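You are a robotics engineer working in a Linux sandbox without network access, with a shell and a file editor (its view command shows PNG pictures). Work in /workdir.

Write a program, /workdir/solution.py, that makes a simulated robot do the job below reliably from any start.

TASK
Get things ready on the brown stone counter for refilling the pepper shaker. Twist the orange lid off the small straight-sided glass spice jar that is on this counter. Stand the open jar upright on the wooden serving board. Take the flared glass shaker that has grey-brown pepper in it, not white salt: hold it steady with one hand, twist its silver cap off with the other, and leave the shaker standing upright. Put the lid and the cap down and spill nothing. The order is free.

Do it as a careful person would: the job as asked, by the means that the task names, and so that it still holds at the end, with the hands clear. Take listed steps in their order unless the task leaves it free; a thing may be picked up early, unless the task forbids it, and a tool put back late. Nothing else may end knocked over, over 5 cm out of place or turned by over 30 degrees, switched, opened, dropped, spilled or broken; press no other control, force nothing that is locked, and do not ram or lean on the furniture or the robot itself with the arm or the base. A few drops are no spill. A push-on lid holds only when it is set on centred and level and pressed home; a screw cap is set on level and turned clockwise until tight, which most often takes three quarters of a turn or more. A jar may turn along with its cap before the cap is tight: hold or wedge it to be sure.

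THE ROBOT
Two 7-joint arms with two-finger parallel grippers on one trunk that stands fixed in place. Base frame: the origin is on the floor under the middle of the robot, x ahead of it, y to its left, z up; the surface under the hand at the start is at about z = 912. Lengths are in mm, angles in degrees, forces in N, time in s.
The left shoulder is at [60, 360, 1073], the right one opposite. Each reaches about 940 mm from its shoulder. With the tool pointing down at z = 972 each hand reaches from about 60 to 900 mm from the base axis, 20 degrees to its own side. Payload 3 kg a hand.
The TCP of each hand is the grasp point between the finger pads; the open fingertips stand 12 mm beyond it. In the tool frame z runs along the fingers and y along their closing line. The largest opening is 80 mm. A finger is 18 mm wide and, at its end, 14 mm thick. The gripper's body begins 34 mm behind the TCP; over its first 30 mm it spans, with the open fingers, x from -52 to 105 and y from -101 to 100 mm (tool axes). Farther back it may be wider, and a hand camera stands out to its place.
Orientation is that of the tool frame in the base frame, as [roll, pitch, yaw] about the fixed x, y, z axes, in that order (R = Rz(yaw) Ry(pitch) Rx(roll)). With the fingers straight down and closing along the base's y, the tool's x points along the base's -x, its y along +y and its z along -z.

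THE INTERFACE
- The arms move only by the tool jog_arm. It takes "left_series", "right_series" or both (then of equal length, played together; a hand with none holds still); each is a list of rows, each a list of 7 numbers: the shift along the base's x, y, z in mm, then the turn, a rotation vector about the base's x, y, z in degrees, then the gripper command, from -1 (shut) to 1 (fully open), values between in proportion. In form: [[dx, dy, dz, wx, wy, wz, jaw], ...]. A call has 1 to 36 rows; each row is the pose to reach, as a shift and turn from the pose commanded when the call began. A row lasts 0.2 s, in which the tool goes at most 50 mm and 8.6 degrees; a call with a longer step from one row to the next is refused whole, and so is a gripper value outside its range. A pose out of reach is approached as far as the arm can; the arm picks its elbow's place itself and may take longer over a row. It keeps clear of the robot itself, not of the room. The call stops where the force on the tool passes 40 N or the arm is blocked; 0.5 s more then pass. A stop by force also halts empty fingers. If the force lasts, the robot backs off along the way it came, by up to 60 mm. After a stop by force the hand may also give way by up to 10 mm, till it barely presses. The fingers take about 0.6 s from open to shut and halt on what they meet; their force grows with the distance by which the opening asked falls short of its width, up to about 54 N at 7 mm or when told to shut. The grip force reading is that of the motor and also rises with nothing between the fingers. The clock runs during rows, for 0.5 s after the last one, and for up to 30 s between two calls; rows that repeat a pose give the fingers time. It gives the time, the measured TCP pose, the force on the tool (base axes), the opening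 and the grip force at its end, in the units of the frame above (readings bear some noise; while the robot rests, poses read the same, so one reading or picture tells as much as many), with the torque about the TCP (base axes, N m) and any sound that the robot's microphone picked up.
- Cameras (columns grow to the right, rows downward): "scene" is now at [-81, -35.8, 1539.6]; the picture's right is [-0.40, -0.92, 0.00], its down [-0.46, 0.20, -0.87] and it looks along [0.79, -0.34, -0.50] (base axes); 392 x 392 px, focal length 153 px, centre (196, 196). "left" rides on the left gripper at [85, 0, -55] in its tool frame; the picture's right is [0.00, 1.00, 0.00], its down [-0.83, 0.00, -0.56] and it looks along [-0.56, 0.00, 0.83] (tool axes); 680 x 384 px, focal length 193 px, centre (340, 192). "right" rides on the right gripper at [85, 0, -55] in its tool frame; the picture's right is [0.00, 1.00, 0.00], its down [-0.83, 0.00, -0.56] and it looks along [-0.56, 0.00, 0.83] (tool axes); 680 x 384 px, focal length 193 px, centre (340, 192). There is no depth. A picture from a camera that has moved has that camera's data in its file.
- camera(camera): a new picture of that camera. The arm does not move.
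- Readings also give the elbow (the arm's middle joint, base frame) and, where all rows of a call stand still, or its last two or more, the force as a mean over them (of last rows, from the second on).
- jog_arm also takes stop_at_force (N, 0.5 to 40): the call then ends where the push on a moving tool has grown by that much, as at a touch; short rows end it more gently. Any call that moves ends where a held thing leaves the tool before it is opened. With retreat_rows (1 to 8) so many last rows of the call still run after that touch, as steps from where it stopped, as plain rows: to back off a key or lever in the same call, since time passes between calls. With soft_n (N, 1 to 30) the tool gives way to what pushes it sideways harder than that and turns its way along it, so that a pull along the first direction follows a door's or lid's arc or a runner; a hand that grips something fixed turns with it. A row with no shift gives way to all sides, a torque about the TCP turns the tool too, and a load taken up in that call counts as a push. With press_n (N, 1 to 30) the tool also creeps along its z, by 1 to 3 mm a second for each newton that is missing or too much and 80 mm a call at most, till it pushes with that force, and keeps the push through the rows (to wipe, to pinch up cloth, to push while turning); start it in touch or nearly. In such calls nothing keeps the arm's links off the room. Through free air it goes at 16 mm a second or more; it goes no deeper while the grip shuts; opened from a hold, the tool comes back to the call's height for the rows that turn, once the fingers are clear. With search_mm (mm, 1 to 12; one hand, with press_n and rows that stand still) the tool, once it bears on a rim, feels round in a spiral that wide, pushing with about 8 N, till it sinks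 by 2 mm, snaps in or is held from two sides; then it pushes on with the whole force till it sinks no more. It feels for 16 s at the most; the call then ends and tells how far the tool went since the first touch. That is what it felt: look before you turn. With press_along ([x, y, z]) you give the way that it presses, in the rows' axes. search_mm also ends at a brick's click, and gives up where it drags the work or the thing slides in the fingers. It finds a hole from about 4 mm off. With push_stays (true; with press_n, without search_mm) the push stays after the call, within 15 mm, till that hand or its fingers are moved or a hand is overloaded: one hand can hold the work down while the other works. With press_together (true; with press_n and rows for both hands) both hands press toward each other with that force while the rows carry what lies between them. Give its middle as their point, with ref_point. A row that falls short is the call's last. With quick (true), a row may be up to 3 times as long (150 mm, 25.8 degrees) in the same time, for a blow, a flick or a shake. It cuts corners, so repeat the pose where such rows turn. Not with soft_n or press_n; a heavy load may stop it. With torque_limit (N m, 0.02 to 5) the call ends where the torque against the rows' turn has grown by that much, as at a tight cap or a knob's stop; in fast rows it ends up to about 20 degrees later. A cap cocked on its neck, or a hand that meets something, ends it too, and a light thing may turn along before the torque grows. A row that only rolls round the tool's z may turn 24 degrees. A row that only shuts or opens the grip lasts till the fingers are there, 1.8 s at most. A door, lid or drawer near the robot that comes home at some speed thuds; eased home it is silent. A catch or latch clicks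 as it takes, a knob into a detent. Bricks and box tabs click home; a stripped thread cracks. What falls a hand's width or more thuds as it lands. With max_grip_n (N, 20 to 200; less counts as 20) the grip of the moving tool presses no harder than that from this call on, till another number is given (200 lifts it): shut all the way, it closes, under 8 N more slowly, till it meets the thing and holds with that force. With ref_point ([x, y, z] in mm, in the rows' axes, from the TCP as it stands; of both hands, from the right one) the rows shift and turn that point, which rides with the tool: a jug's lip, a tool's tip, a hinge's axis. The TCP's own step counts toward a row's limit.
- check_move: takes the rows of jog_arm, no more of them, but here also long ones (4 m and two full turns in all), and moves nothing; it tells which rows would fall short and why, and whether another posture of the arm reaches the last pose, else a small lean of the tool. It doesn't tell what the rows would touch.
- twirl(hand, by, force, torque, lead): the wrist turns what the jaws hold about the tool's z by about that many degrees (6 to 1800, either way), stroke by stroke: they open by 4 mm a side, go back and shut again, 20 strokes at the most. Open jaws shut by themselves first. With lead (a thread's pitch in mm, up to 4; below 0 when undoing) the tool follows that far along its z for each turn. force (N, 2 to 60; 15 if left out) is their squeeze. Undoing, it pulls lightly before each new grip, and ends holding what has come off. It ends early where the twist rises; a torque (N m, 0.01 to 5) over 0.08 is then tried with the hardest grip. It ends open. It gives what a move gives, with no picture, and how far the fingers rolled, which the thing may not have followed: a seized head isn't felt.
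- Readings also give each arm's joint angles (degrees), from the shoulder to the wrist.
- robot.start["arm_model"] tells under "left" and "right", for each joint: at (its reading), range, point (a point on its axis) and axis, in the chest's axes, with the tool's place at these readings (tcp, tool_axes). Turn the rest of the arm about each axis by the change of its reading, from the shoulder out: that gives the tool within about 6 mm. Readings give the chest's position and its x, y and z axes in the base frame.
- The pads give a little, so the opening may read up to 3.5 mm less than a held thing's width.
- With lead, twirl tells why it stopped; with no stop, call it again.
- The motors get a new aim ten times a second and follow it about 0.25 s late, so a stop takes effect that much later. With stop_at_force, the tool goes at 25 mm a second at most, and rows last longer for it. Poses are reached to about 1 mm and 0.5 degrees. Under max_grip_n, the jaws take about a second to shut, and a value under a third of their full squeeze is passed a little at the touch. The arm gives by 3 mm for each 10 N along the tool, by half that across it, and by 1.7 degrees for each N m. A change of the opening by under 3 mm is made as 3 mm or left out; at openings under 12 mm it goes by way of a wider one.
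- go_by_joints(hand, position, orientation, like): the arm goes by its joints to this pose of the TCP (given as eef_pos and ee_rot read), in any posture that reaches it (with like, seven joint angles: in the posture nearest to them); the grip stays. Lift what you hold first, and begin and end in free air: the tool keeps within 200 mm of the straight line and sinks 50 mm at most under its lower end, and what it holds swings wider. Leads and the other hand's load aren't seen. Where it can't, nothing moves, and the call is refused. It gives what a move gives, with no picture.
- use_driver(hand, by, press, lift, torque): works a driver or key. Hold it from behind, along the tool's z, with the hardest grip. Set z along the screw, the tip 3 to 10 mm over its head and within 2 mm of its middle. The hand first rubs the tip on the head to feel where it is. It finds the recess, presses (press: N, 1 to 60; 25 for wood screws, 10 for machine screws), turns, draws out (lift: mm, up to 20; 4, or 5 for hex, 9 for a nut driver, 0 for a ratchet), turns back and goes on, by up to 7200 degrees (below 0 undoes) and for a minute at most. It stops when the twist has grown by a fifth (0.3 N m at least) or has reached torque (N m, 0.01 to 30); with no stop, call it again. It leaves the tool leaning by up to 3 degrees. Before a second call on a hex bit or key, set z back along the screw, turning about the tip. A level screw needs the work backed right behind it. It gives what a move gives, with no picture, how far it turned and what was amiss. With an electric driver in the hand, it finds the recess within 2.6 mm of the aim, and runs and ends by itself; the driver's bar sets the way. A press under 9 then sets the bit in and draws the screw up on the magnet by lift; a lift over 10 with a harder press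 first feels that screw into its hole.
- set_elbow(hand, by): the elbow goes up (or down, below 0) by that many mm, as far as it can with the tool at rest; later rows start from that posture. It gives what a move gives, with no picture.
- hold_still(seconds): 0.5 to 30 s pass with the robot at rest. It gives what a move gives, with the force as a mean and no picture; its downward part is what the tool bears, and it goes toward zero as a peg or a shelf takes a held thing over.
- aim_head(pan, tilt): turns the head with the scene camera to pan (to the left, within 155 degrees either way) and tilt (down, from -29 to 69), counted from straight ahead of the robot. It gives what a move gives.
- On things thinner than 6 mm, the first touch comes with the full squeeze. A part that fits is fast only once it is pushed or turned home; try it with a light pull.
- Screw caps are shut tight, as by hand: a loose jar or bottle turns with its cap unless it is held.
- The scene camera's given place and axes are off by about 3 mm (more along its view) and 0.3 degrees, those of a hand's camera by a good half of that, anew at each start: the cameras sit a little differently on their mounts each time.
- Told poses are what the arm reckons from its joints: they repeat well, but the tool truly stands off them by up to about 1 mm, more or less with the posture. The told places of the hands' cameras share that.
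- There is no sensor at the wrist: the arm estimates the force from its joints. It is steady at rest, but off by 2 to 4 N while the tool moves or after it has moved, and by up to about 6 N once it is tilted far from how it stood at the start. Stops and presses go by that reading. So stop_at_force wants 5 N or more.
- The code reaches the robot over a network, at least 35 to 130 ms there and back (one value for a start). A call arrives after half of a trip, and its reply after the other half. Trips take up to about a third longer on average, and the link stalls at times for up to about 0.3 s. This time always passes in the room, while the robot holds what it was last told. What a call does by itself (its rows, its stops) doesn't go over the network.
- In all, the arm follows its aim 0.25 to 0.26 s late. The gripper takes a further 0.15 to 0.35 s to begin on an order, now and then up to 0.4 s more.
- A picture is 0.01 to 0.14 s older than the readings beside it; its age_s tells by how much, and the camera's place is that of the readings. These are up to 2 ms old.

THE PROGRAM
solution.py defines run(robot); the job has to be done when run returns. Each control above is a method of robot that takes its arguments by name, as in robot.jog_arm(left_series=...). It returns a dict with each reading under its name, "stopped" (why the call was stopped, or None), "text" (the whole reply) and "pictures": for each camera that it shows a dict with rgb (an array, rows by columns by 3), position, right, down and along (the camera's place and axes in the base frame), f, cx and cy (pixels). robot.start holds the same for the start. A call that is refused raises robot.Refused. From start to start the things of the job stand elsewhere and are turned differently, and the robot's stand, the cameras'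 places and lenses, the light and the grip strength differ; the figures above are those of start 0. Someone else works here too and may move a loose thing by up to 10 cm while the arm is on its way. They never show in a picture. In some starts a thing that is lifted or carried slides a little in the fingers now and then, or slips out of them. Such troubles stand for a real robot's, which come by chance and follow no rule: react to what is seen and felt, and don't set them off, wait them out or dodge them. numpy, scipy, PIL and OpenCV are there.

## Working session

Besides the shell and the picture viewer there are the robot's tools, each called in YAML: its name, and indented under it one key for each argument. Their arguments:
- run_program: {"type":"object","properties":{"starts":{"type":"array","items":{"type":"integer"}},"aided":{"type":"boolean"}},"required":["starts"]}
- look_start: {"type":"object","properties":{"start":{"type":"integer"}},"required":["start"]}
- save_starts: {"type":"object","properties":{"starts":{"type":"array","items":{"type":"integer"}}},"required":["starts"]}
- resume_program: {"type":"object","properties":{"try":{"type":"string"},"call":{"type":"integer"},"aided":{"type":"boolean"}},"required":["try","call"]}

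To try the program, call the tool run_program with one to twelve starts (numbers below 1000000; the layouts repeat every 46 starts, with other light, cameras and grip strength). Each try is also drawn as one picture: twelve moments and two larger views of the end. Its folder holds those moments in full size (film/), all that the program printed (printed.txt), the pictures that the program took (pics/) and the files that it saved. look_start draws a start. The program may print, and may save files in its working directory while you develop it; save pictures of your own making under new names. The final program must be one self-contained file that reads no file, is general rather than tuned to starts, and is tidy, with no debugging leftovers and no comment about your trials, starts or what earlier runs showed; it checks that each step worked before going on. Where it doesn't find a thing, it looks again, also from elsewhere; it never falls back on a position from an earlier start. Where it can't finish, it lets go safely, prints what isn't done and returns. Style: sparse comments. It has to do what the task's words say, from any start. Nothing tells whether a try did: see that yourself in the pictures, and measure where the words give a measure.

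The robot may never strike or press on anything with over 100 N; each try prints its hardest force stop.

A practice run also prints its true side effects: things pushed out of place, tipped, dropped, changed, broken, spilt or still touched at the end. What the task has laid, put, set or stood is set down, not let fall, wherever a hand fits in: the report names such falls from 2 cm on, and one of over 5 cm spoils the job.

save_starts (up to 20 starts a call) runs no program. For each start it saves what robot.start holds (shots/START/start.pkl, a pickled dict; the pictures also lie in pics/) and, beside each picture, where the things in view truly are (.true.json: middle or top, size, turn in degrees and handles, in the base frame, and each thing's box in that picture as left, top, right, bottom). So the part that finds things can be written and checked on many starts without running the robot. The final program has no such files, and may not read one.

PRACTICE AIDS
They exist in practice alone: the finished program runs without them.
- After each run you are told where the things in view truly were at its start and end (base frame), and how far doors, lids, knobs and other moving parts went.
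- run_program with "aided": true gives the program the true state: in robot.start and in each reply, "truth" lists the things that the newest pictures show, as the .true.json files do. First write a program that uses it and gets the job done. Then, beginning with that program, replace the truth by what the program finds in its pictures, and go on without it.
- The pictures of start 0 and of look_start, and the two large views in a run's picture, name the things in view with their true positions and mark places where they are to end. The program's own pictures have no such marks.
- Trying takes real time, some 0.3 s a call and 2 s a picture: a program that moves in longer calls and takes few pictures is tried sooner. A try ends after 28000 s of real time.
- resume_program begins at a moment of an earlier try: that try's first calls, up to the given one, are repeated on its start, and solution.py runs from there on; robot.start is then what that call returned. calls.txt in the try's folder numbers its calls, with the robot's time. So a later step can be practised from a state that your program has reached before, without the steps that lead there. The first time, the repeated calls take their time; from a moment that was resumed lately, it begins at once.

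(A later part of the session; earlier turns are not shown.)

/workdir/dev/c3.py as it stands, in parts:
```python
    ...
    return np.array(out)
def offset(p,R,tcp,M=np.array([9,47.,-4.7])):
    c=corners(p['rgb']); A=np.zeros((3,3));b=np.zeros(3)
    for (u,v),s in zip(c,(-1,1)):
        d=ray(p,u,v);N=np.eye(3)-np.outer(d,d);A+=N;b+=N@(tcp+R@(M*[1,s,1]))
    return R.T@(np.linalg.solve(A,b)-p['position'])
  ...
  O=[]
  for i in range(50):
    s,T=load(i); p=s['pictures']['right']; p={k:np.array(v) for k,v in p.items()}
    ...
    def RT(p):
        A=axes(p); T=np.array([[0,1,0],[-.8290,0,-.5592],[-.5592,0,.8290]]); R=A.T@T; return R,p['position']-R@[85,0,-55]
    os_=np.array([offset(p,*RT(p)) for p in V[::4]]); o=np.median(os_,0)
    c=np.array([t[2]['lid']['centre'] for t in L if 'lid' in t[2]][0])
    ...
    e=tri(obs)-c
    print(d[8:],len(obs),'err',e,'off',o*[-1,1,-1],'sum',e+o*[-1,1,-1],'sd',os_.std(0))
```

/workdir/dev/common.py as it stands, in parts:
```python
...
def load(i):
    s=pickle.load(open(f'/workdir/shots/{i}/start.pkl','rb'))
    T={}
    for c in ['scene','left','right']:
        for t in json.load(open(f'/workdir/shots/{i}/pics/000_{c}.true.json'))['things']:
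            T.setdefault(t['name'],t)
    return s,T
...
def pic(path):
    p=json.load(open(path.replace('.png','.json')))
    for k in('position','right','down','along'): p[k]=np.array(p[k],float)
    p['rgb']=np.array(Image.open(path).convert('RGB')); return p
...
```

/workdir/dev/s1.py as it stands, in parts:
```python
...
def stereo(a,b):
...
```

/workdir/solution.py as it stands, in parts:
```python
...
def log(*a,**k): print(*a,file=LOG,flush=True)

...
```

```bash
cd /workdir/dev; python3 - <<'E'
import re
s=open('c3.py').read()
s=s.replace("os_=np.array([offset(p,*RT(p)) for p in V[::4]])","os_=np.array([offset(p,RT(p)[0],np.array(l[1])) for p,l in list(zip(V,L))[::4]])")
s=s.replace("M=np.array([9,47.,-4.7])","M=np.array([11.7,47.,-6.8])").replace("for i in range(50):","for i in range(2):").replace("if i<8:","if 0:")
s=s.replace("    print(d[8:]","    O.append(e+o*[-1,1,-1]);print(d[8:]")+"  print(np.mean(O[2:],0),np.std(O[2:],0))\n"
open('c3.py','w').write(s)
E
python3 c3.py | cut -c1-120; grep -h "jog_arm" ../runs/010_start49/log.txt 2>/dev/null | head -3; ls ../runs/010_start49; head -c 1500 ../runs/010_start49/calls.txt
```

```text
[ 0.63 -0.09 -0.9 ] [0.52 0.5  0.8 ] [1.15 0.59 1.7 ]
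007_start1 9 err [ 0.28  1.43 -2.55] off [-1.18 -0.41  2.31] sum [-0.91  1.02 -0.24] sd [0.07 0.03 0.21]
007_start3 4 err [-1.89 -0.28 -2.32] off [1.26 0.73 2.18] sum [-0.63  0.45 -0.14] sd [0.11 0.11 0.17]
007_start4 7 err [-2.7  -0.88 -0.26] off [ 1.76  0.94 -0.28] sum [-0.94  0.05 -0.54] sd [0.32 0.24 0.44]
007_start5 8 err [ 1.15  1.68 -3.06] off [-1.13 -0.79  2.19] sum [ 0.02  0.89 -0.87] sd [0.26 0.64 0.21]
007_start6 6 err [-2.34  1.21  1.89] off [ 1.28 -1.62 -2.48] sum [-1.06 -0.41 -0.59] sd [0.1  0.17 0.15]
007_start7 6 err [ 0.41  1.15 -2.63] off [-0.79 -0.66  2.53] sum [-0.38  0.5  -0.1 ] sd [0.01 0.21 0.19]
010_start11 9 err [-4.56  2.38  1.55] off [ 2.78 -1.47 -1.57] sum [-1.78  0.91 -0.02] sd [0.18 0.2  0.23]
010_start12 13 err [-1.72  1.17 -2.2 ] off [0.89 1.25 1.22] sum [-0.83  2.42 -0.97] sd [0.11 0.24 0.32]
010_start14 11 err [ 1.58  2.81 -1.5 ] off [-2.18 -2.43  1.01] sum [-0.61  0.38 -0.5 ] sd [0.3  0.22 0.14]
010_start26 12 err [-3.27 -2.27 -1.13] off [1.27 2.19 0.35] sum [-2.   -0.09 -0.79] sd [0.22 0.24 0.28]
010_start33 10 err [-2.63 -1.66 -0.64] off [ 0.69  0.53 -0.27] sum [-1.94 -1.14 -0.91] sd [0.3  0.33 0.26]
010_start34 21 err [0.22 0.66 0.7 ] off [-1.39 -1.2  -1.86] sum [-1.16 -0.54 -1.16] sd [0.2  0.32 0.31]
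010_start35 18 err [-2.07  1.39  1.62] off [ 1.48 -1.29 -2.31] sum [-0.59  0.1  -0.68] sd [0.18 0.24 0.27]
010_start39 7 err [-0.29 -0.08  1.91] off [-0.27  0.77 -1.7 ] sum [-0.56  0.68  0.22] sd [0.17 0.21 0.29]
010_start40 9 err [-1.48 -0.52 -2.18] off [0.33 0.36 1.61] sum [-1.14 -0.16 -0.57] sd [0.28 0.31 0.36]
010_start49 12 err [ 3.36 -1.63 -2.37] off [-3.6   0.77  2.05] sum [-0.24 -0.86 -0.31] sd [0.32 0.43 0.37]
[-0.92  0.26 -0.51] [0.57 0.83 0.37]
2 jog_arm {} t 6.7 L [399.6, 249.9, 1199.9] w80.1 g0.0 F[-0.3, 0.9, 0.1] M[0.42, 0.06, 0.95] R [380.0, -680.5, 1229.2] w80.1 g0.0 F[0.4, -2.1, -0.3] M[0.17, 0.02, 0.14]  []
4 jog_arm {} t 7.8 L [399.6, 249.9, 1199.9] w80.1 g0.1 F[0.1, 0.2, 0.5] M[0.45, 0.05, 0.95] R [380.1, -630.0, 1229.6] w80.1 g0.0 F[-1.6, -0.8, -1.3] M[0.04, -0.2, 0.1]  []
6 jog_arm {} t 8.8 L [399.5, 250.0, 1200.0] w80.1 g0.0 F[0.1, 1.2, 1.1] M[0.5, 0.06, 0.96] R [379.5, -580.2, 1229.9] w80.1 g0.0 F[-0.5, -3.0, 0.3] M[0.15, -0.2, 0.1]  []
calls.txt
film
film.png
log.pkl
log.txt
pics
printed.txt
solution.py
1 4.8 s go_by_joints
2 6.7 s jog_arm
3 6.8 s camera
4 7.8 s jog_arm
5 7.8 s camera
6 8.8 s jog_arm
7 8.9 s camera
8 9.9 s jog_arm
9 10.0 s camera
10 10.9 s jog_arm
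11 11.0 s camera
12 12.0 s jog_arm
13 12.1 s camera
14 13.1 s jog_arm
15 13.1 s camera
16 14.1 s jog_arm
17 14.2 s camera
18 15.2 s jog_arm
19 15.3 s camera
20 16.3 s jog_arm
21 16.4 s camera
22 17.3 s jog_arm
23 17.4 s camera
24 18.4 s jog_arm
25 18.5 s camera
26 19.4 s jog_arm
27 19.5 s camera
28 20.5 s jog_arm
29 20.6 s camera
30 22.4 s jog_arm
31 22.5 s camera
32 23.4 s jog_arm
33 23.5 s camera
34 24.5 s jog_arm
35 24.6 s camera
36 25.5 s jog_arm
37 25.6 s camera
38 26.6 s jog_arm
39 26.7 s camera
40 27.7 s jog_arm
41 27.7 s camera
42 28.7 s jog_arm
43 28.8 s camera
44 29.8 s jog_arm
45 29.8 s camera
46 30.8 s jog_arm
47 30.9 s camera
48 31.9 s jog_arm
49 31.9 s camera
50 33.3 s jog_arm
51 33.4 s camera
52 34.4 s jog_arm
53 34.4 s camera
54 35.4 s jog_arm
55 35.5 s camera
56 36.5 s jog_arm
57 36.6 s camera
58 37.6 s jog_arm
59 37.7 s camera
60 38.6 s jog_arm
61 38.7 s camera
62 39.7 s jog_arm
63 39.8 s camera
64 40.8 s jog_arm
65 40.9 s camera
66 41.8 s jog_arm
67 41.9 s camera
```

```bash
cd /workdir/dev
cat > p1.py <<'E'
"""Open the spice jar and the pepper shaker.

The right hand's camera maps the counter by stereo. Each vessel is lifted into the left hand, which
holds it while the right hand unscrews its top and lays that down; then the right hand stands it up.
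"""
from dataclasses import dataclass

import cv2
import numpy as np
from scipy import ndimage
from scipy.spatial.transform import Rotation

COUNTER = 912.0
BOARD = COUNTER + 20
CELL = 5.0
ORIGIN = np.array([150.0, -950.0, COUNTER])
SHAPE = (180, 250, 100)
GRID = ORIGIN[:2] + CELL * np.moveaxis(np.indices(SHAPE[:2]), 0, -1)
UP = np.array([0.0, 0.0, 1.0])


def at_height(xy, z):
    xy = np.asarray(xy, float)[..., :2]
    return np.concatenate([xy, np.broadcast_to(z, xy.shape[:-1])[..., None]], -1)


def ring(radius, count):
    angles = np.arange(count) * 2 * np.pi / count
    return radius * np.stack([np.cos(angles), np.sin(angles), 0 * angles], -1)


def length(v):
    return np.linalg.norm(v, axis=-1)


def blur(image, sigma):
    return cv2.GaussianBlur(image.astype(np.float32), (0, 0), sigma)


# Pictures

def unblocked():
    """Pixels of a hand camera that the open gripper leaves free."""
    mask = np.ones((384, 680), np.uint8)
    mask[332:] = 0
    finger = np.array([(222, 234), (276, 234), (276, 298), (228, 340), (116, 340)])
    cv2.fillPoly(mask, [finger, finger * [-1, 1] + [680, 0]], 0)
    return mask


UNBLOCKED = unblocked()


@dataclass
class View:
    image: np.ndarray
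    position: np.ndarray
    axes: np.ndarray
    lens: np.ndarray

    @classmethod
    def of(cls, picture, shift=0.0):
        u, _, vt = np.linalg.svd([picture[k] for k in ("right", "down", "along")])
        lens = [[picture["f"], 0, picture["cx"] - 0.5], [0, picture["f"], picture["cy"] - 0.5], [0, 0, 1]]
        return cls(np.asarray(picture["rgb"], np.uint8), np.add(picture["position"], shift), u @ vt, np.array(lens))

    def project(self, points):
        q = (points - self.position) @ (self.lens @ self.axes).T
        return q[..., :2] / np.maximum(q[..., 2:], 1e-3), q[..., 2]

    def rays(self, pixels):
        return at_height(pixels, 1.0) @ np.linalg.inv(self.lens @ self.axes).T

    def colours(self, points):
        """Colours at a 2D array of points; NaN where the picture doesn't show them."""
        pixels = np.clip(self.project(points)[0], -9, 999).astype(np.float32)
        rgb = cv2.remap(self.image.astype(np.float32), pixels, None, cv2.INTER_LINEAR, borderMode=cv2.BORDER_REPLICATE)
        rgb[cv2.remap(UNBLOCKED, pixels, None, cv2.INTER_NEAREST) == 0] = np.nan
        return rgb


def crossing(origins, directions):
    """The point nearest to all of these lines."""
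    across = [np.eye(3) - np.outer(d, d) / (d @ d) for d in directions]
    return np.linalg.solve(sum(across), sum(m @ o for m, o in zip(across, origins)))


def mount_error(view, tcp, axes):
    """How far the camera sits from its told place (tool axes), by the corners of the open finger pads."""
    grey = blur(view.image.mean(2), 0.8)
    tried = np.mgrid[218:246:0.125, 260:284:0.125].reshape(2, -1).T
    corners, rays = [], []
    for side in (-1, 1):
        def brightness(q):
            return ndimage.map_coordinates(grey, [q[..., 1] - 0.5, 339.5 + side * (340 - q[..., 0])], order=1)

        score = 0
        for edge in np.array([(11.6, -26.5), (11.2, 20.2)]):
            line = tried[:, None] + np.linspace(0.15, 0.9, 12)[:, None] * edge
            step = 1.2 * np.array([abs(edge[1]), -edge[0] * np.sign(edge[1])]) / length(edge)
            score = score + np.sqrt(np.maximum((brightness(line - step) - brightness(line + step)).mean(1), 0))
        u, v = tried[score.argmax()]
        corners.append(tcp + axes @ [11.1, 47.0 * side, -7.1])
        rays.append(view.rays([339.5 + side * (340 - u), v - 0.5]))
    error = axes.T @ (crossing(corners, rays) - view.position)
    return error if length(error) < 9 else np.zeros(3)


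def depth_view(a, b, span=112):
    """Depths from two pictures taken side by side."""
    if (b.position - a.position) @ a.axes[0] < 0:
        a, b = b, a
    base = b.position - a.position
    down = np.cross(a.axes[2], base)
    axes = np.array([v / length(v) for v in (base, down, np.cross(base, down))])
    images, masks = [], []
    for view in (a, b):
        warp = a.lens @ axes @ np.linalg.inv(view.lens @ view.axes)
        image = cv2.warpPerspective(view.image, warp, (680, 384), borderMode=cv2.BORDER_REPLICATE)
        images.append(cv2.copyMakeBorder(image, 0, 0, span, 0, cv2.BORDER_CONSTANT))
        masks.append(cv2.warpPerspective(UNBLOCKED, warp, (680, 384), flags=cv2.INTER_NEAREST) > 0)
    matcher = cv2.StereoSGBM_create(0, span, 5, P1=600, P2=2400, disp12MaxDiff=1, uniquenessRatio=10,
                                    speckleWindowSize=40, speckleRange=1, mode=cv2.STEREO_SGBM_MODE_SGBM_3WAY)
    shift = matcher.compute(*images)[:, span:] / 16
    rows, columns = np.indices(shift.shape)
    partner = np.round(columns - shift).astype(int)
    good = (shift > 1) & (partner >= 0) & masks[0] & masks[1][rows, partner.clip(0, 679)]
    return View(np.where(good, a.lens[0, 0] * length(base) / np.maximum(shift, 1), np.nan), a.position, axes, a.lens)


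def cloud(sweeps):
    """Points above the floor on which several picture pairs agree."""
    depths = [depth_view(a, b) for sweep in sweeps for a, b in zip(sweep, sweep[1:])]
    pixels = np.moveaxis(np.indices((680, 384)), 0, -1)[::2, ::2]
    points = np.concatenate([(d.position + d.rays(pixels) * d.image.T[::2, ::2, None]).reshape(-1, 3) for d in depths])
    low = ORIGIN - [0, 0, 12]
    points = points[((points > low) & (points < low + CELL * (np.array(SHAPE) - 1))).all(1)]
    points = points[np.unique(np.ravel_multi_index(((points - low) // 3).astype(int).T, (500,) * 3), return_index=True)[1]]
    agree, beyond = np.zeros((2, len(points)))
    for d in depths:
        uv, z = d.project(points)
        seen = np.flatnonzero(((uv > 0) & (uv < [679, 383])).all(1))
        u, v = np.round(uv[seen]).astype(int).T
        gap = (d.image[v, u] - z[seen]) / (4 + z[seen] ** 2 / 25000)
        agree[seen] += abs(gap) < 1
        beyond[seen] += gap > 1
    return points[(agree >= 2) & (agree > 0.6 * beyond)]


def cell_of(points):
    index = np.round((points - ORIGIN[:points.shape[-1]]) / CELL).astype(int)
    return tuple(index[..., k].clip(0, SHAPE[k] - 1) for k in range(points.shape[-1]))


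def height_map(points):
    heights = np.zeros(SHAPE[:2])
    np.maximum.at(heights, cell_of(points[:, :2]), points[:, 2])
    return heights


def plan_view(views, z, fine=2):
    """What most pictures show on the level z."""
    points = at_height(cv2.resize(GRID, None, fx=fine, fy=fine), z)
    stack = np.sort([v.colours(points) for v in views], 0)
    count = np.isfinite(stack).sum(0, keepdims=True)
    return np.nan_to_num(np.take_along_axis(stack, np.maximum(count - 1, 0) // 2, 0)[0])
E
cat > tv.py <<'E'
import sys,glob,time,pickle,os
from common import pic,Image
from p1 import *
def sweeps(s):
    d='../runs/010_start'+s
    L=pickle.load(open(d+'/log.pkl','rb'))
    P=[pic(f) for f in sorted(glob.glob(d+'/pics/*_right.png'))]
    T=np.array([[0,1,0],[-.8290,0,-.5592],[-.5592,0,.8290]])
    v=View.of(P[5]); e=mount_error(v,np.array(L[4][1]),v.axes.T@T)
    V=[View.of(p,View.of(p).axes.T@T@e) for p in P[1:]]
    return [V[:14],V[14:24],V[24:]],L[-1][2]
def col(z,lo=900,hi=1250):
    c=cv2.applyColorMap(np.clip((z-lo)/(hi-lo)*255,0,255).astype('u1'),cv2.COLORMAP_TURBO)[...,::-1].copy(); c[z==0]=0; return c
def up(a,k): return cv2.resize(np.ascontiguousarray(a[::-1,::-1]),None,fx=k,fy=k,interpolation=cv2.INTER_NEAREST)
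ALL='49 34 35 11 40 14 12 33 39 26'.split()
if __name__=='__main__':
  rows=[]
  for s in sys.argv[1:]:
    S,T=sweeps(s); t=time.time(); P=cloud(S); print(len(P),time.time()-t); H=height_map(P); np.save(f'/tmp/c{s}.npy',P)
    V=sum(S,[]); o=plan_view(V,COUNTER); print(time.time()-t)
    b=np.array(T['stone counter spray bottle']['centre']); Q=P[(abs(P[:,0]-b[0])<120)&(abs(P[:,1]-b[1])<60)]
    sv=np.zeros((360,400,3),'u1'); sv[(1260-Q[:,2]).astype(int).clip(0,359),(Q[:,0]-b[0]+130).astype(int)]=255; sv[(1260-Q[:,2]).astype(int).clip(0,359),(Q[:,1]-b[1]+330).astype(int)]=255
    sv[:,130]=(255,0,0); sv[:,200]=(0,255,0); sv[1260-1156]=(0,255,0); sv[:,330]=(255,0,0)
    rows.append(np.hstack([up(col(H),2),up(np.clip(o*1.5,0,255).astype('u1'),1),sv]))
  Image.fromarray(np.vstack(rows)).save('m1.png')
E
python3 tv.py 49 35 11 40
```

```text
468780 3.647406578063965
4.83459997177124
523016 3.9011595249176025
4.901515007019043
506082 3.956143379211426
4.559192657470703
465154 3.5614030361175537
4.535682678222656
```

View /workdir/dev/m1.png

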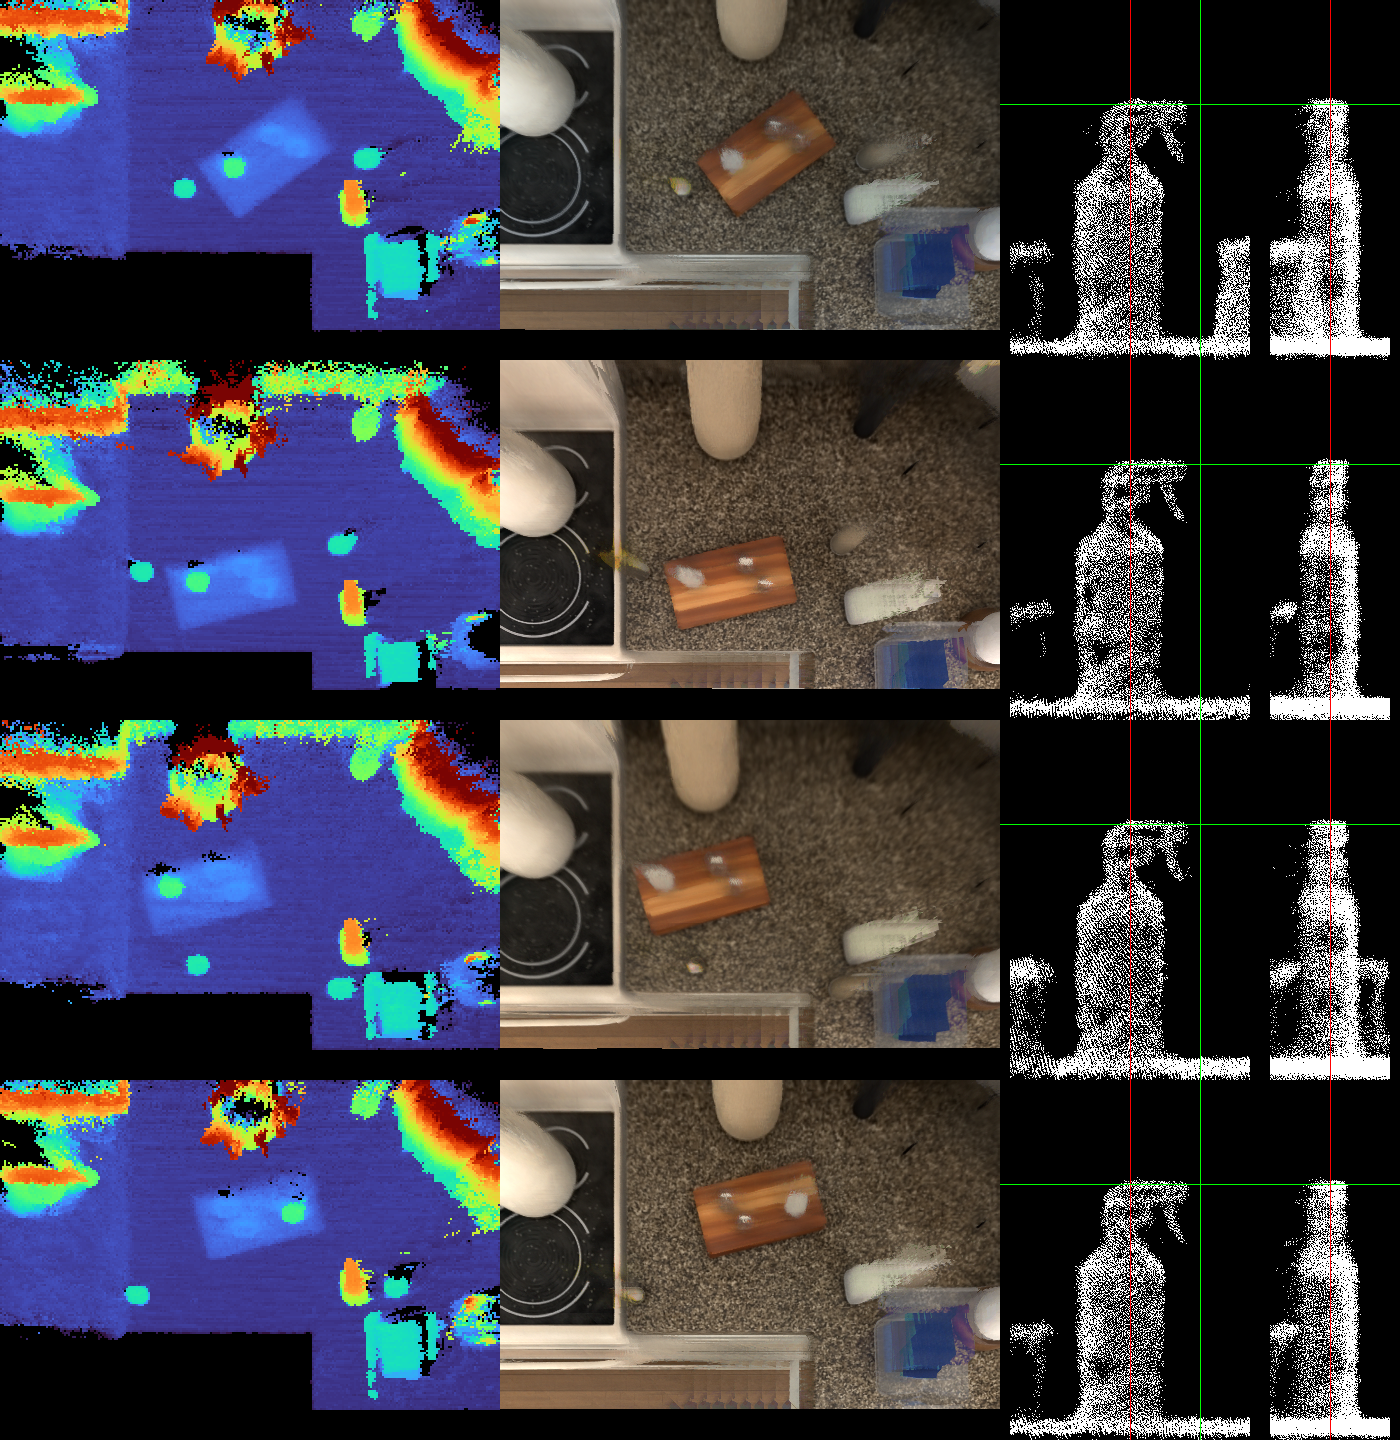

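```bash
cd /workdir/dev; cat >> p1.py <<'E'


def orangeness(rgb, stone):
    """How orange a colour is, with the stone's colour taking out the camera's cast."""
    r, g, b = np.moveaxis(rgb / stone + 0.1, -1, 0)
    return (r + g - 2 * b) / (r + g + b)


def largest(mask):
    labels, count = ndimage.label(mask)
    return labels == 1 + np.bincount(labels.ravel())[1:].argmax() if count else mask


def inset(mask):
    return CELL * (ndimage.distance_transform_edt(mask) - 0.5)


class Scene:
    """What stands on the counter, from sweeps of pictures."""

    def __init__(self, sweeps):
        self.views = [view for sweep in sweeps for view in sweep]
        self.heights = heights = ndimage.grey_opening(height_map(cloud(sweeps)), 2)
        level = ndimage.binary_closing((heights > 0) & (heights < COUNTER + 16))
        low, high = self.plan(COUNTER), self.plan(BOARD)
        self.colour = np.median(low[level & (abs(GRID[..., 1] + 300) < 250)], 0)
        tone = blur(low / self.colour, 0.7)
        self.stone = largest(ndimage.binary_opening(level & ((tone > 0.45) & (tone < 1.7)).all(2), iterations=3))

        def wood(rgb):
            r, g, b = np.moveaxis(rgb / self.colour + 0.05, -1, 0)
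            return r > 1.45 * b

        raised = ndimage.binary_closing(abs(heights - BOARD - 8) < 24, iterations=2)
        self.board = largest(ndimage.binary_opening(wood(low) & wood(high) & raised))
        self.corner = self.inner_corner(level)

    def plan(self, z):
        return cv2.resize(plan_view(self.views, z), SHAPE[1::-1], interpolation=cv2.INTER_AREA)

    def inner_corner(self, level):
        """Where the counter's front edge meets its wing on the right."""
        covered = ndimage.binary_opening(self.heights > 0, iterations=2)
        ahead = self.stone.any(0) & (GRID[0, :, 1] > -450)
        front = np.median(GRID[covered.argmax(0), 0, 0][ahead])
        wing = covered[abs(GRID[:, 0, 0] - front + 35) < 15] & (GRID[0, :, 1] < -300)
        return np.array([front, np.median([GRID[0, row, 1].max(initial=-950) for row in wing])])

    def uprights(self):
        """Tops of the slim things that stand about as tall as a jar."""
        heights = self.heights
        peak = ndimage.median_filter(heights, 5)
        around = length(np.moveaxis(np.indices((21, 21)) - 10, 0, -1)) * CELL
        drop = peak - ndimage.percentile_filter(heights, 65, footprint=abs(around - 46) < 4)
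        labels, count = ndimage.label((abs(peak - COUNTER - 108) < 26) & (drop > 45))
        tops = []
        for k in range(1, count + 1):
            top = (labels == k) & (peak > peak[labels == k].max() - 10)
            if top.sum() >= 12:
                tops.append(at_height(GRID[top].mean(0), np.median(peak[top])))
        return tops

    def colour_at(self, point, radius):
        patch = (point + ring(radius, 12))[None]
        seen = np.array([view.colours(patch)[0] for view in self.views
                         if length(view.position - point) < 520]).reshape(-1, 3)
        seen = seen[np.isfinite(seen[:, 0])]
        return np.median(seen, 0) if len(seen) else self.colour


def locate(view, vessel, guess, stone, reach=14):
    """The middle of a lid's or cap's top on the level of the guess, and how well it matches."""
    px, half = 0.4, 27 if vessel == "jar" else 12.5

    def square(size):
        count = round(size / px)
        return px * np.moveaxis(np.indices((2 * count + 1,) * 2) - count, 0, -1)

    rgb = view.colours(guess + at_height(square(half + reach), 0.0))
    if np.isnan(rgb).mean() > 0.6:
        return guess, 0.0
    rgb = np.where(np.isnan(rgb), np.nanmedian(rgb, (0, 1)), rgb)
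    spots = square(half)
    if vessel == "jar":
        feature = blur(orangeness(rgb, stone), 1).clip(0, 0.75)
        sight = view.position - guess
        shares = [depth / (sight[2] + depth) for depth in range(0, 19, 3)]
        models = [np.max([(19.5 * (1 - s) - length(spots - s * sight[:2]) + 0.5).clip(0, 1) for s in shares], 0)]
    else:
        grey = np.log(rgb.mean(2) + 10)
        feature = blur(grey, 6) - blur(grey, 1.5)
        models = []
        for first in range(12):
            holes = [(0, 0), *ring(8.7, 72)[first::12, :2]]
            dots = sum(length(spots - hole) < 1.3 for hole in holes)
            models.append(blur(dots, 2) - blur(dots, 6))
    scores = np.max([cv2.matchTemplate(feature, m.astype(np.float32), cv2.TM_CCOEFF_NORMED) for m in models], 0)
    best = np.array(np.unravel_index(scores.argmax(), scores.shape))
    return guess + at_height(px * (best - len(scores) // 2), 0.0), float(scores.max())
E
cat > tv2.py <<'E'
from tv import *
np.set_printoptions(precision=2,suppress=True,linewidth=200)
rows=[]
for s in ALL:
    S,T=sweeps(s); sc=Scene(S); pickle.dump(sc,open(f'/tmp/sc{s}.pkl','wb'))
    b=np.array(T['stone counter spray bottle']['centre'][:2])-[440,-583]
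    print(s,'corner',sc.corner-np.round(b/50)*50,'stone',sc.colour)
    for t in sc.uprights():
        n=min(('spice jar','pepper shaker','salt shaker'),key=lambda n:length(t[:2]-T[n]['centre'][:2])); e=t[:2]-T[n]['centre'][:2]
        body=sc.colour_at(t-[0,0,80],8)
        print('   ',n if length(e)<20 else t,e,round(t[2]),'top orange %.2f'%orangeness(sc.colour_at(t-[0,0,4],8),sc.colour),'body',body/sc.colour)
    o=np.clip(sc.plan(COUNTER)*1.3,0,255); o[sc.stone]=o[sc.stone]*.7+[0,70,0]; o[sc.board]=o[sc.board]*.5+[0,0,127]
    rows.append(up(o.astype('u1'),2))
Image.fromarray(np.vstack([np.hstack(rows[:4]),np.hstack(rows[4:8]),np.hstack(rows[8:]+rows[8:])])).save('m1.png')
E
python3 tv2.py
```

```text
49 corner [ 320. -485.] stone [50.35 44.98 37.19]
    [ 281.67 -630.91 1008.61] [-368.33  -13.91] 1009 top orange -0.16 body [1.23 1.34 1.55]
    [ 360.88 -787.06 1008.27] [-289.12 -170.06] 1008 top orange -0.09 body [0.5  0.79 1.73]
    [ 439.   -791.5  1011.22] [-211.  -174.5] 1011 top orange -0.00 body [1.19 1.34 1.69]
    [ 435.95 -629.05 1013.13] [-214.05  -12.05] 1013 top orange -0.19 body [1.08 1.2  1.42]
    spice jar [ 2.15 -1.23] 1020 top orange 0.63 body [2.12 1.92 1.21]
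    salt shaker [ 1.99 -1.85] 1038 top orange -0.11 body [2.32 2.61 2.99]
    pepper shaker [ 0.66 -1.31] 1017 top orange -0.07 body [1.48 1.53 1.55]
    [ 796.56   62.81 1041.41] [223.56 224.81] 1041 top orange -0.14 body [0.21 0.23 0.26]
    [1009.62 -636.54 1045.44] [359.62 -19.54] 1045 top orange 0.00 body [1. 1. 1.]
34 corner [ 315. -485.] stone [64.7  53.05 39.96]
    [ 388.65 -776.92 1013.23] [-251.35 -226.92] 1013 top orange -0.17 body [1.09 1.26 1.83]
    [ 389.   -627.   1014.26] [-251.  -77.] 1014 top orange -0.20 body [1.13 1.2  1.39]
    spice jar [ 3.39 -2.06] 1020 top orange 0.66 body [1.03 1.07 1.03]
    pepper shaker [ 1.32 -0.4 ] 1019 top orange -0.08 body [1.61 1.66 1.71]
    salt shaker [ 1.06 -0.32] 1032 top orange -0.09 body [2.41 2.74 3.18]
    [ 750.83   59.44 1041.86] [ 60.83 268.44] 1042 top orange -0.09 body [0.28 0.28 0.32]
    [1041.47 -177.94 1019.2 ] [351.47  31.06] 1019 top orange 0.00 body [1. 1. 1.]
35 corner [ 320. -485.] stone [57.6  46.94 36.47]
    [ 337.88 -628.03 1011.8 ] [-247.12  -76.03] 1012 top orange -0.23 body [1.15 1.27 1.52]
    salt shaker [ 2.38 -3.64] 1038 top orange -0.14 body [2.47 2.83 3.26]
    spice jar [3.62 0.12] 1020 top orange 0.63 body [0.94 0.99 0.96]
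    pepper shaker [ 0.56 -1.99] 1019 top orange -0.08 body [1.62 1.67 1.69]
    [ 983.75 -162.19 1034.65] [ 468.75 -105.19] 1035 top orange 0.00 body [1. 1. 1.]
11 corner [ 315. -485.] stone [55.57 45.7  34.33]
    [ 265.59 -627.06 1009.67] [-107.41  -76.06] 1010 top orange -0.24 body [1.12 1.24 1.51]
    pepper shaker [2.12 0.33] 1017 top orange -0.14 body [1.55 1.58 1.59]
    [ 392.31 -777.12 1010.74] [  19.31 -226.12] 1011 top orange -0.17 body [1.12 1.29 1.67]
    spice jar [ 1.16 -1.88] 1020 top orange 0.60 body [1.13 1.13 0.93]
    salt shaker [1.83 0.3 ] 1039 top orange -0.10 body [2.43 2.79 3.24]
    [1041.67 -118.33 1019.19] [414.67  10.67] 1019 top orange 0.00 body [1. 1. 1.]
40 corner [ 315. -485.] stone [60.43 49.9  38.48]
    [ 304.23 -629.62 1008.79] [-223.77   61.38] 1009 top orange -0.25 body [1.17 1.32 1.49]
    [ 409.05 -922.62 1038.6 ] [-118.95 -231.62] 1039 top orange -0.18 body [2.98 3.43 4.21]
    [ 434.46 -783.92 1010.6 ] [-93.54 -92.92] 1011 top orange -0.15 body [1.18 1.35 1.72]
    [ 436.96 -629.11 1014.2 ] [-91.04  61.89] 1014 top orange -0.20 body [1.06 1.22 1.46]
    spice jar [ 3.28 -0.14] 1020 top orange 0.59 body [1.54 1.48 1.02]
    pepper shaker [ 0.81 -1.02] 1015 top orange -0.08 body [1.42 1.49 1.57]
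    salt shaker [ 2.44 -1.75] 1038 top orange -0.08 body [2.1  2.41 2.73]
14 corner [ 320. -485.] stone [46.53 38.43 28.58]
    [ 331.25 -625.62 1011.55] [ -77.75 -127.62] 1012 top orange -0.25 body [1.09 1.2  1.5 ]
    spice jar [ 2.42 -1.92] 1021 top orange 0.61 body [0.93 1.   0.83]
    pepper shaker [1.47 0.09] 1018 top orange -0.14 body [1.44 1.52 1.55]
    salt shaker [-0.68 -2.09] 1034 top orange -0.10 body [2.34 2.67 3.1 ]
12 corner [ 320. -480.] stone [54.86 45.23 35.79]
    [ 291.43 -832.86 1006.58] [ -97.57 -307.86] 1007 top orange -0.15 body [0.47 0.79 1.89]
    [ 345.   -827.5  1007.26] [ -44.  -302.5] 1007 top orange -0.17 body [1.09 1.3  1.84]
    [ 338.68 -675.79 1008.76] [ -50.32 -150.79] 1009 top orange -0.21 body [1.08 1.15 1.29]
    spice jar [4.08 1.31] 1018 top orange 0.59 body [1.98 2.08 1.11]
    pepper shaker [ 2.11 -0.99] 1015 top orange -0.15 body [1.4  1.44 1.49]
    salt shaker [ 2.83 -0.83] 1036 top orange -0.14 body [2.28 2.61 3.03]
33 corner [ 315. -485.] stone [65.15 56.47 45.8 ]
    [ 371.98 -780.28 1014.01] [ -41.02 -457.28] 1014 top orange -0.16 body [1.21 1.39 1.86]
    [ 385.66 -627.89 1014.6 ] [ -27.34 -304.89] 1015 top orange -0.18 body [1.12 1.23 1.39]
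    spice jar [ 1.28 -2.5 ] 1018 top orange 0.57 body [1.86 2.04 1.26]
    pepper shaker [ 2.91 -2.24] 1018 top orange -0.13 body [1.47 1.51 1.52]
    salt shaker [-0.46 -4.19] 1038 top orange -0.11 body [2.37 2.69 3.06]
    [ 753.53   60.59 1042.42] [174.53 334.59] 1042 top orange -0.07 body [0.27 0.3  0.33]
    [ 946.75 -617.75 1044.55] [ 367.75 -343.75] 1045 top orange 0.00 body [1. 1. 1.]
39 corner [ 315. -485.] stone [64.42 52.75 39.39]
    [ 328.27 -630.92 1009.66] [-314.73 -214.92] 1010 top orange -0.16 body [1.2  1.29 1.46]
    [ 402.14 -790.36 1008.17] [-240.86 -374.36] 1008 top orange -0.04 body [0.96 1.28 1.8 ]
    [ 486.54 -632.31 1014.01] [-156.46 -216.31] 1014 top orange -0.19 body [1.05 1.18 1.43]
    [ 502.62 -779.52 1007.95] [-140.38 -363.52] 1008 top orange -0.16 body [1.1  1.24 1.64]
    spice jar [2.36 1.56] 1020 top orange 0.62 body [2.1  2.1  2.05]
    pepper shaker [ 1.46 -2.31] 1019 top orange -0.09 body [1.49 1.55 1.59]
    salt shaker [4.8  1.78] 1039 top orange -0.12 body [2.38 2.73 3.14]
26 corner [ 315. -485.] stone [69.34 57.7  41.79]
    [ 265.67 -635.67 1005.53] [-356.33 -367.67] 1006 top orange -0.15 body [1.32 1.37 1.51]
    [ 301.67 -631.39 1008.18] [-320.33 -363.39] 1008 top orange -0.21 body [1.2  1.31 1.55]
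    [ 365.31 -787.5  1008.69] [-256.69 -519.5 ] 1009 top orange -0.09 body [0.55 0.82 1.73]
    [ 441.76 -780.88 1006.73] [-180.24 -512.88] 1007 top orange -0.15 body [1.07 1.17 1.68]
    [ 436.25 -627.29 1012.77] [-185.75 -359.29] 1013 top orange -0.19 body [1.02 1.1  1.27]
    [ 502.33 -902.67 1038.37] [-119.67 -634.67] 1038 top orange -0.16 body [1.94 2.21 2.64]
    pepper shaker [ 2.33 -1.45] 1017 top orange -0.12 body [1.48 1.51 1.53]
    spice jar [0.83 1.17] 1018 top orange 0.65 body [1.9  2.05 2.29]
    salt shaker [ 1.   -3.91] 1035 top orange -0.07 body [2.27 2.55 2.9 ]
```

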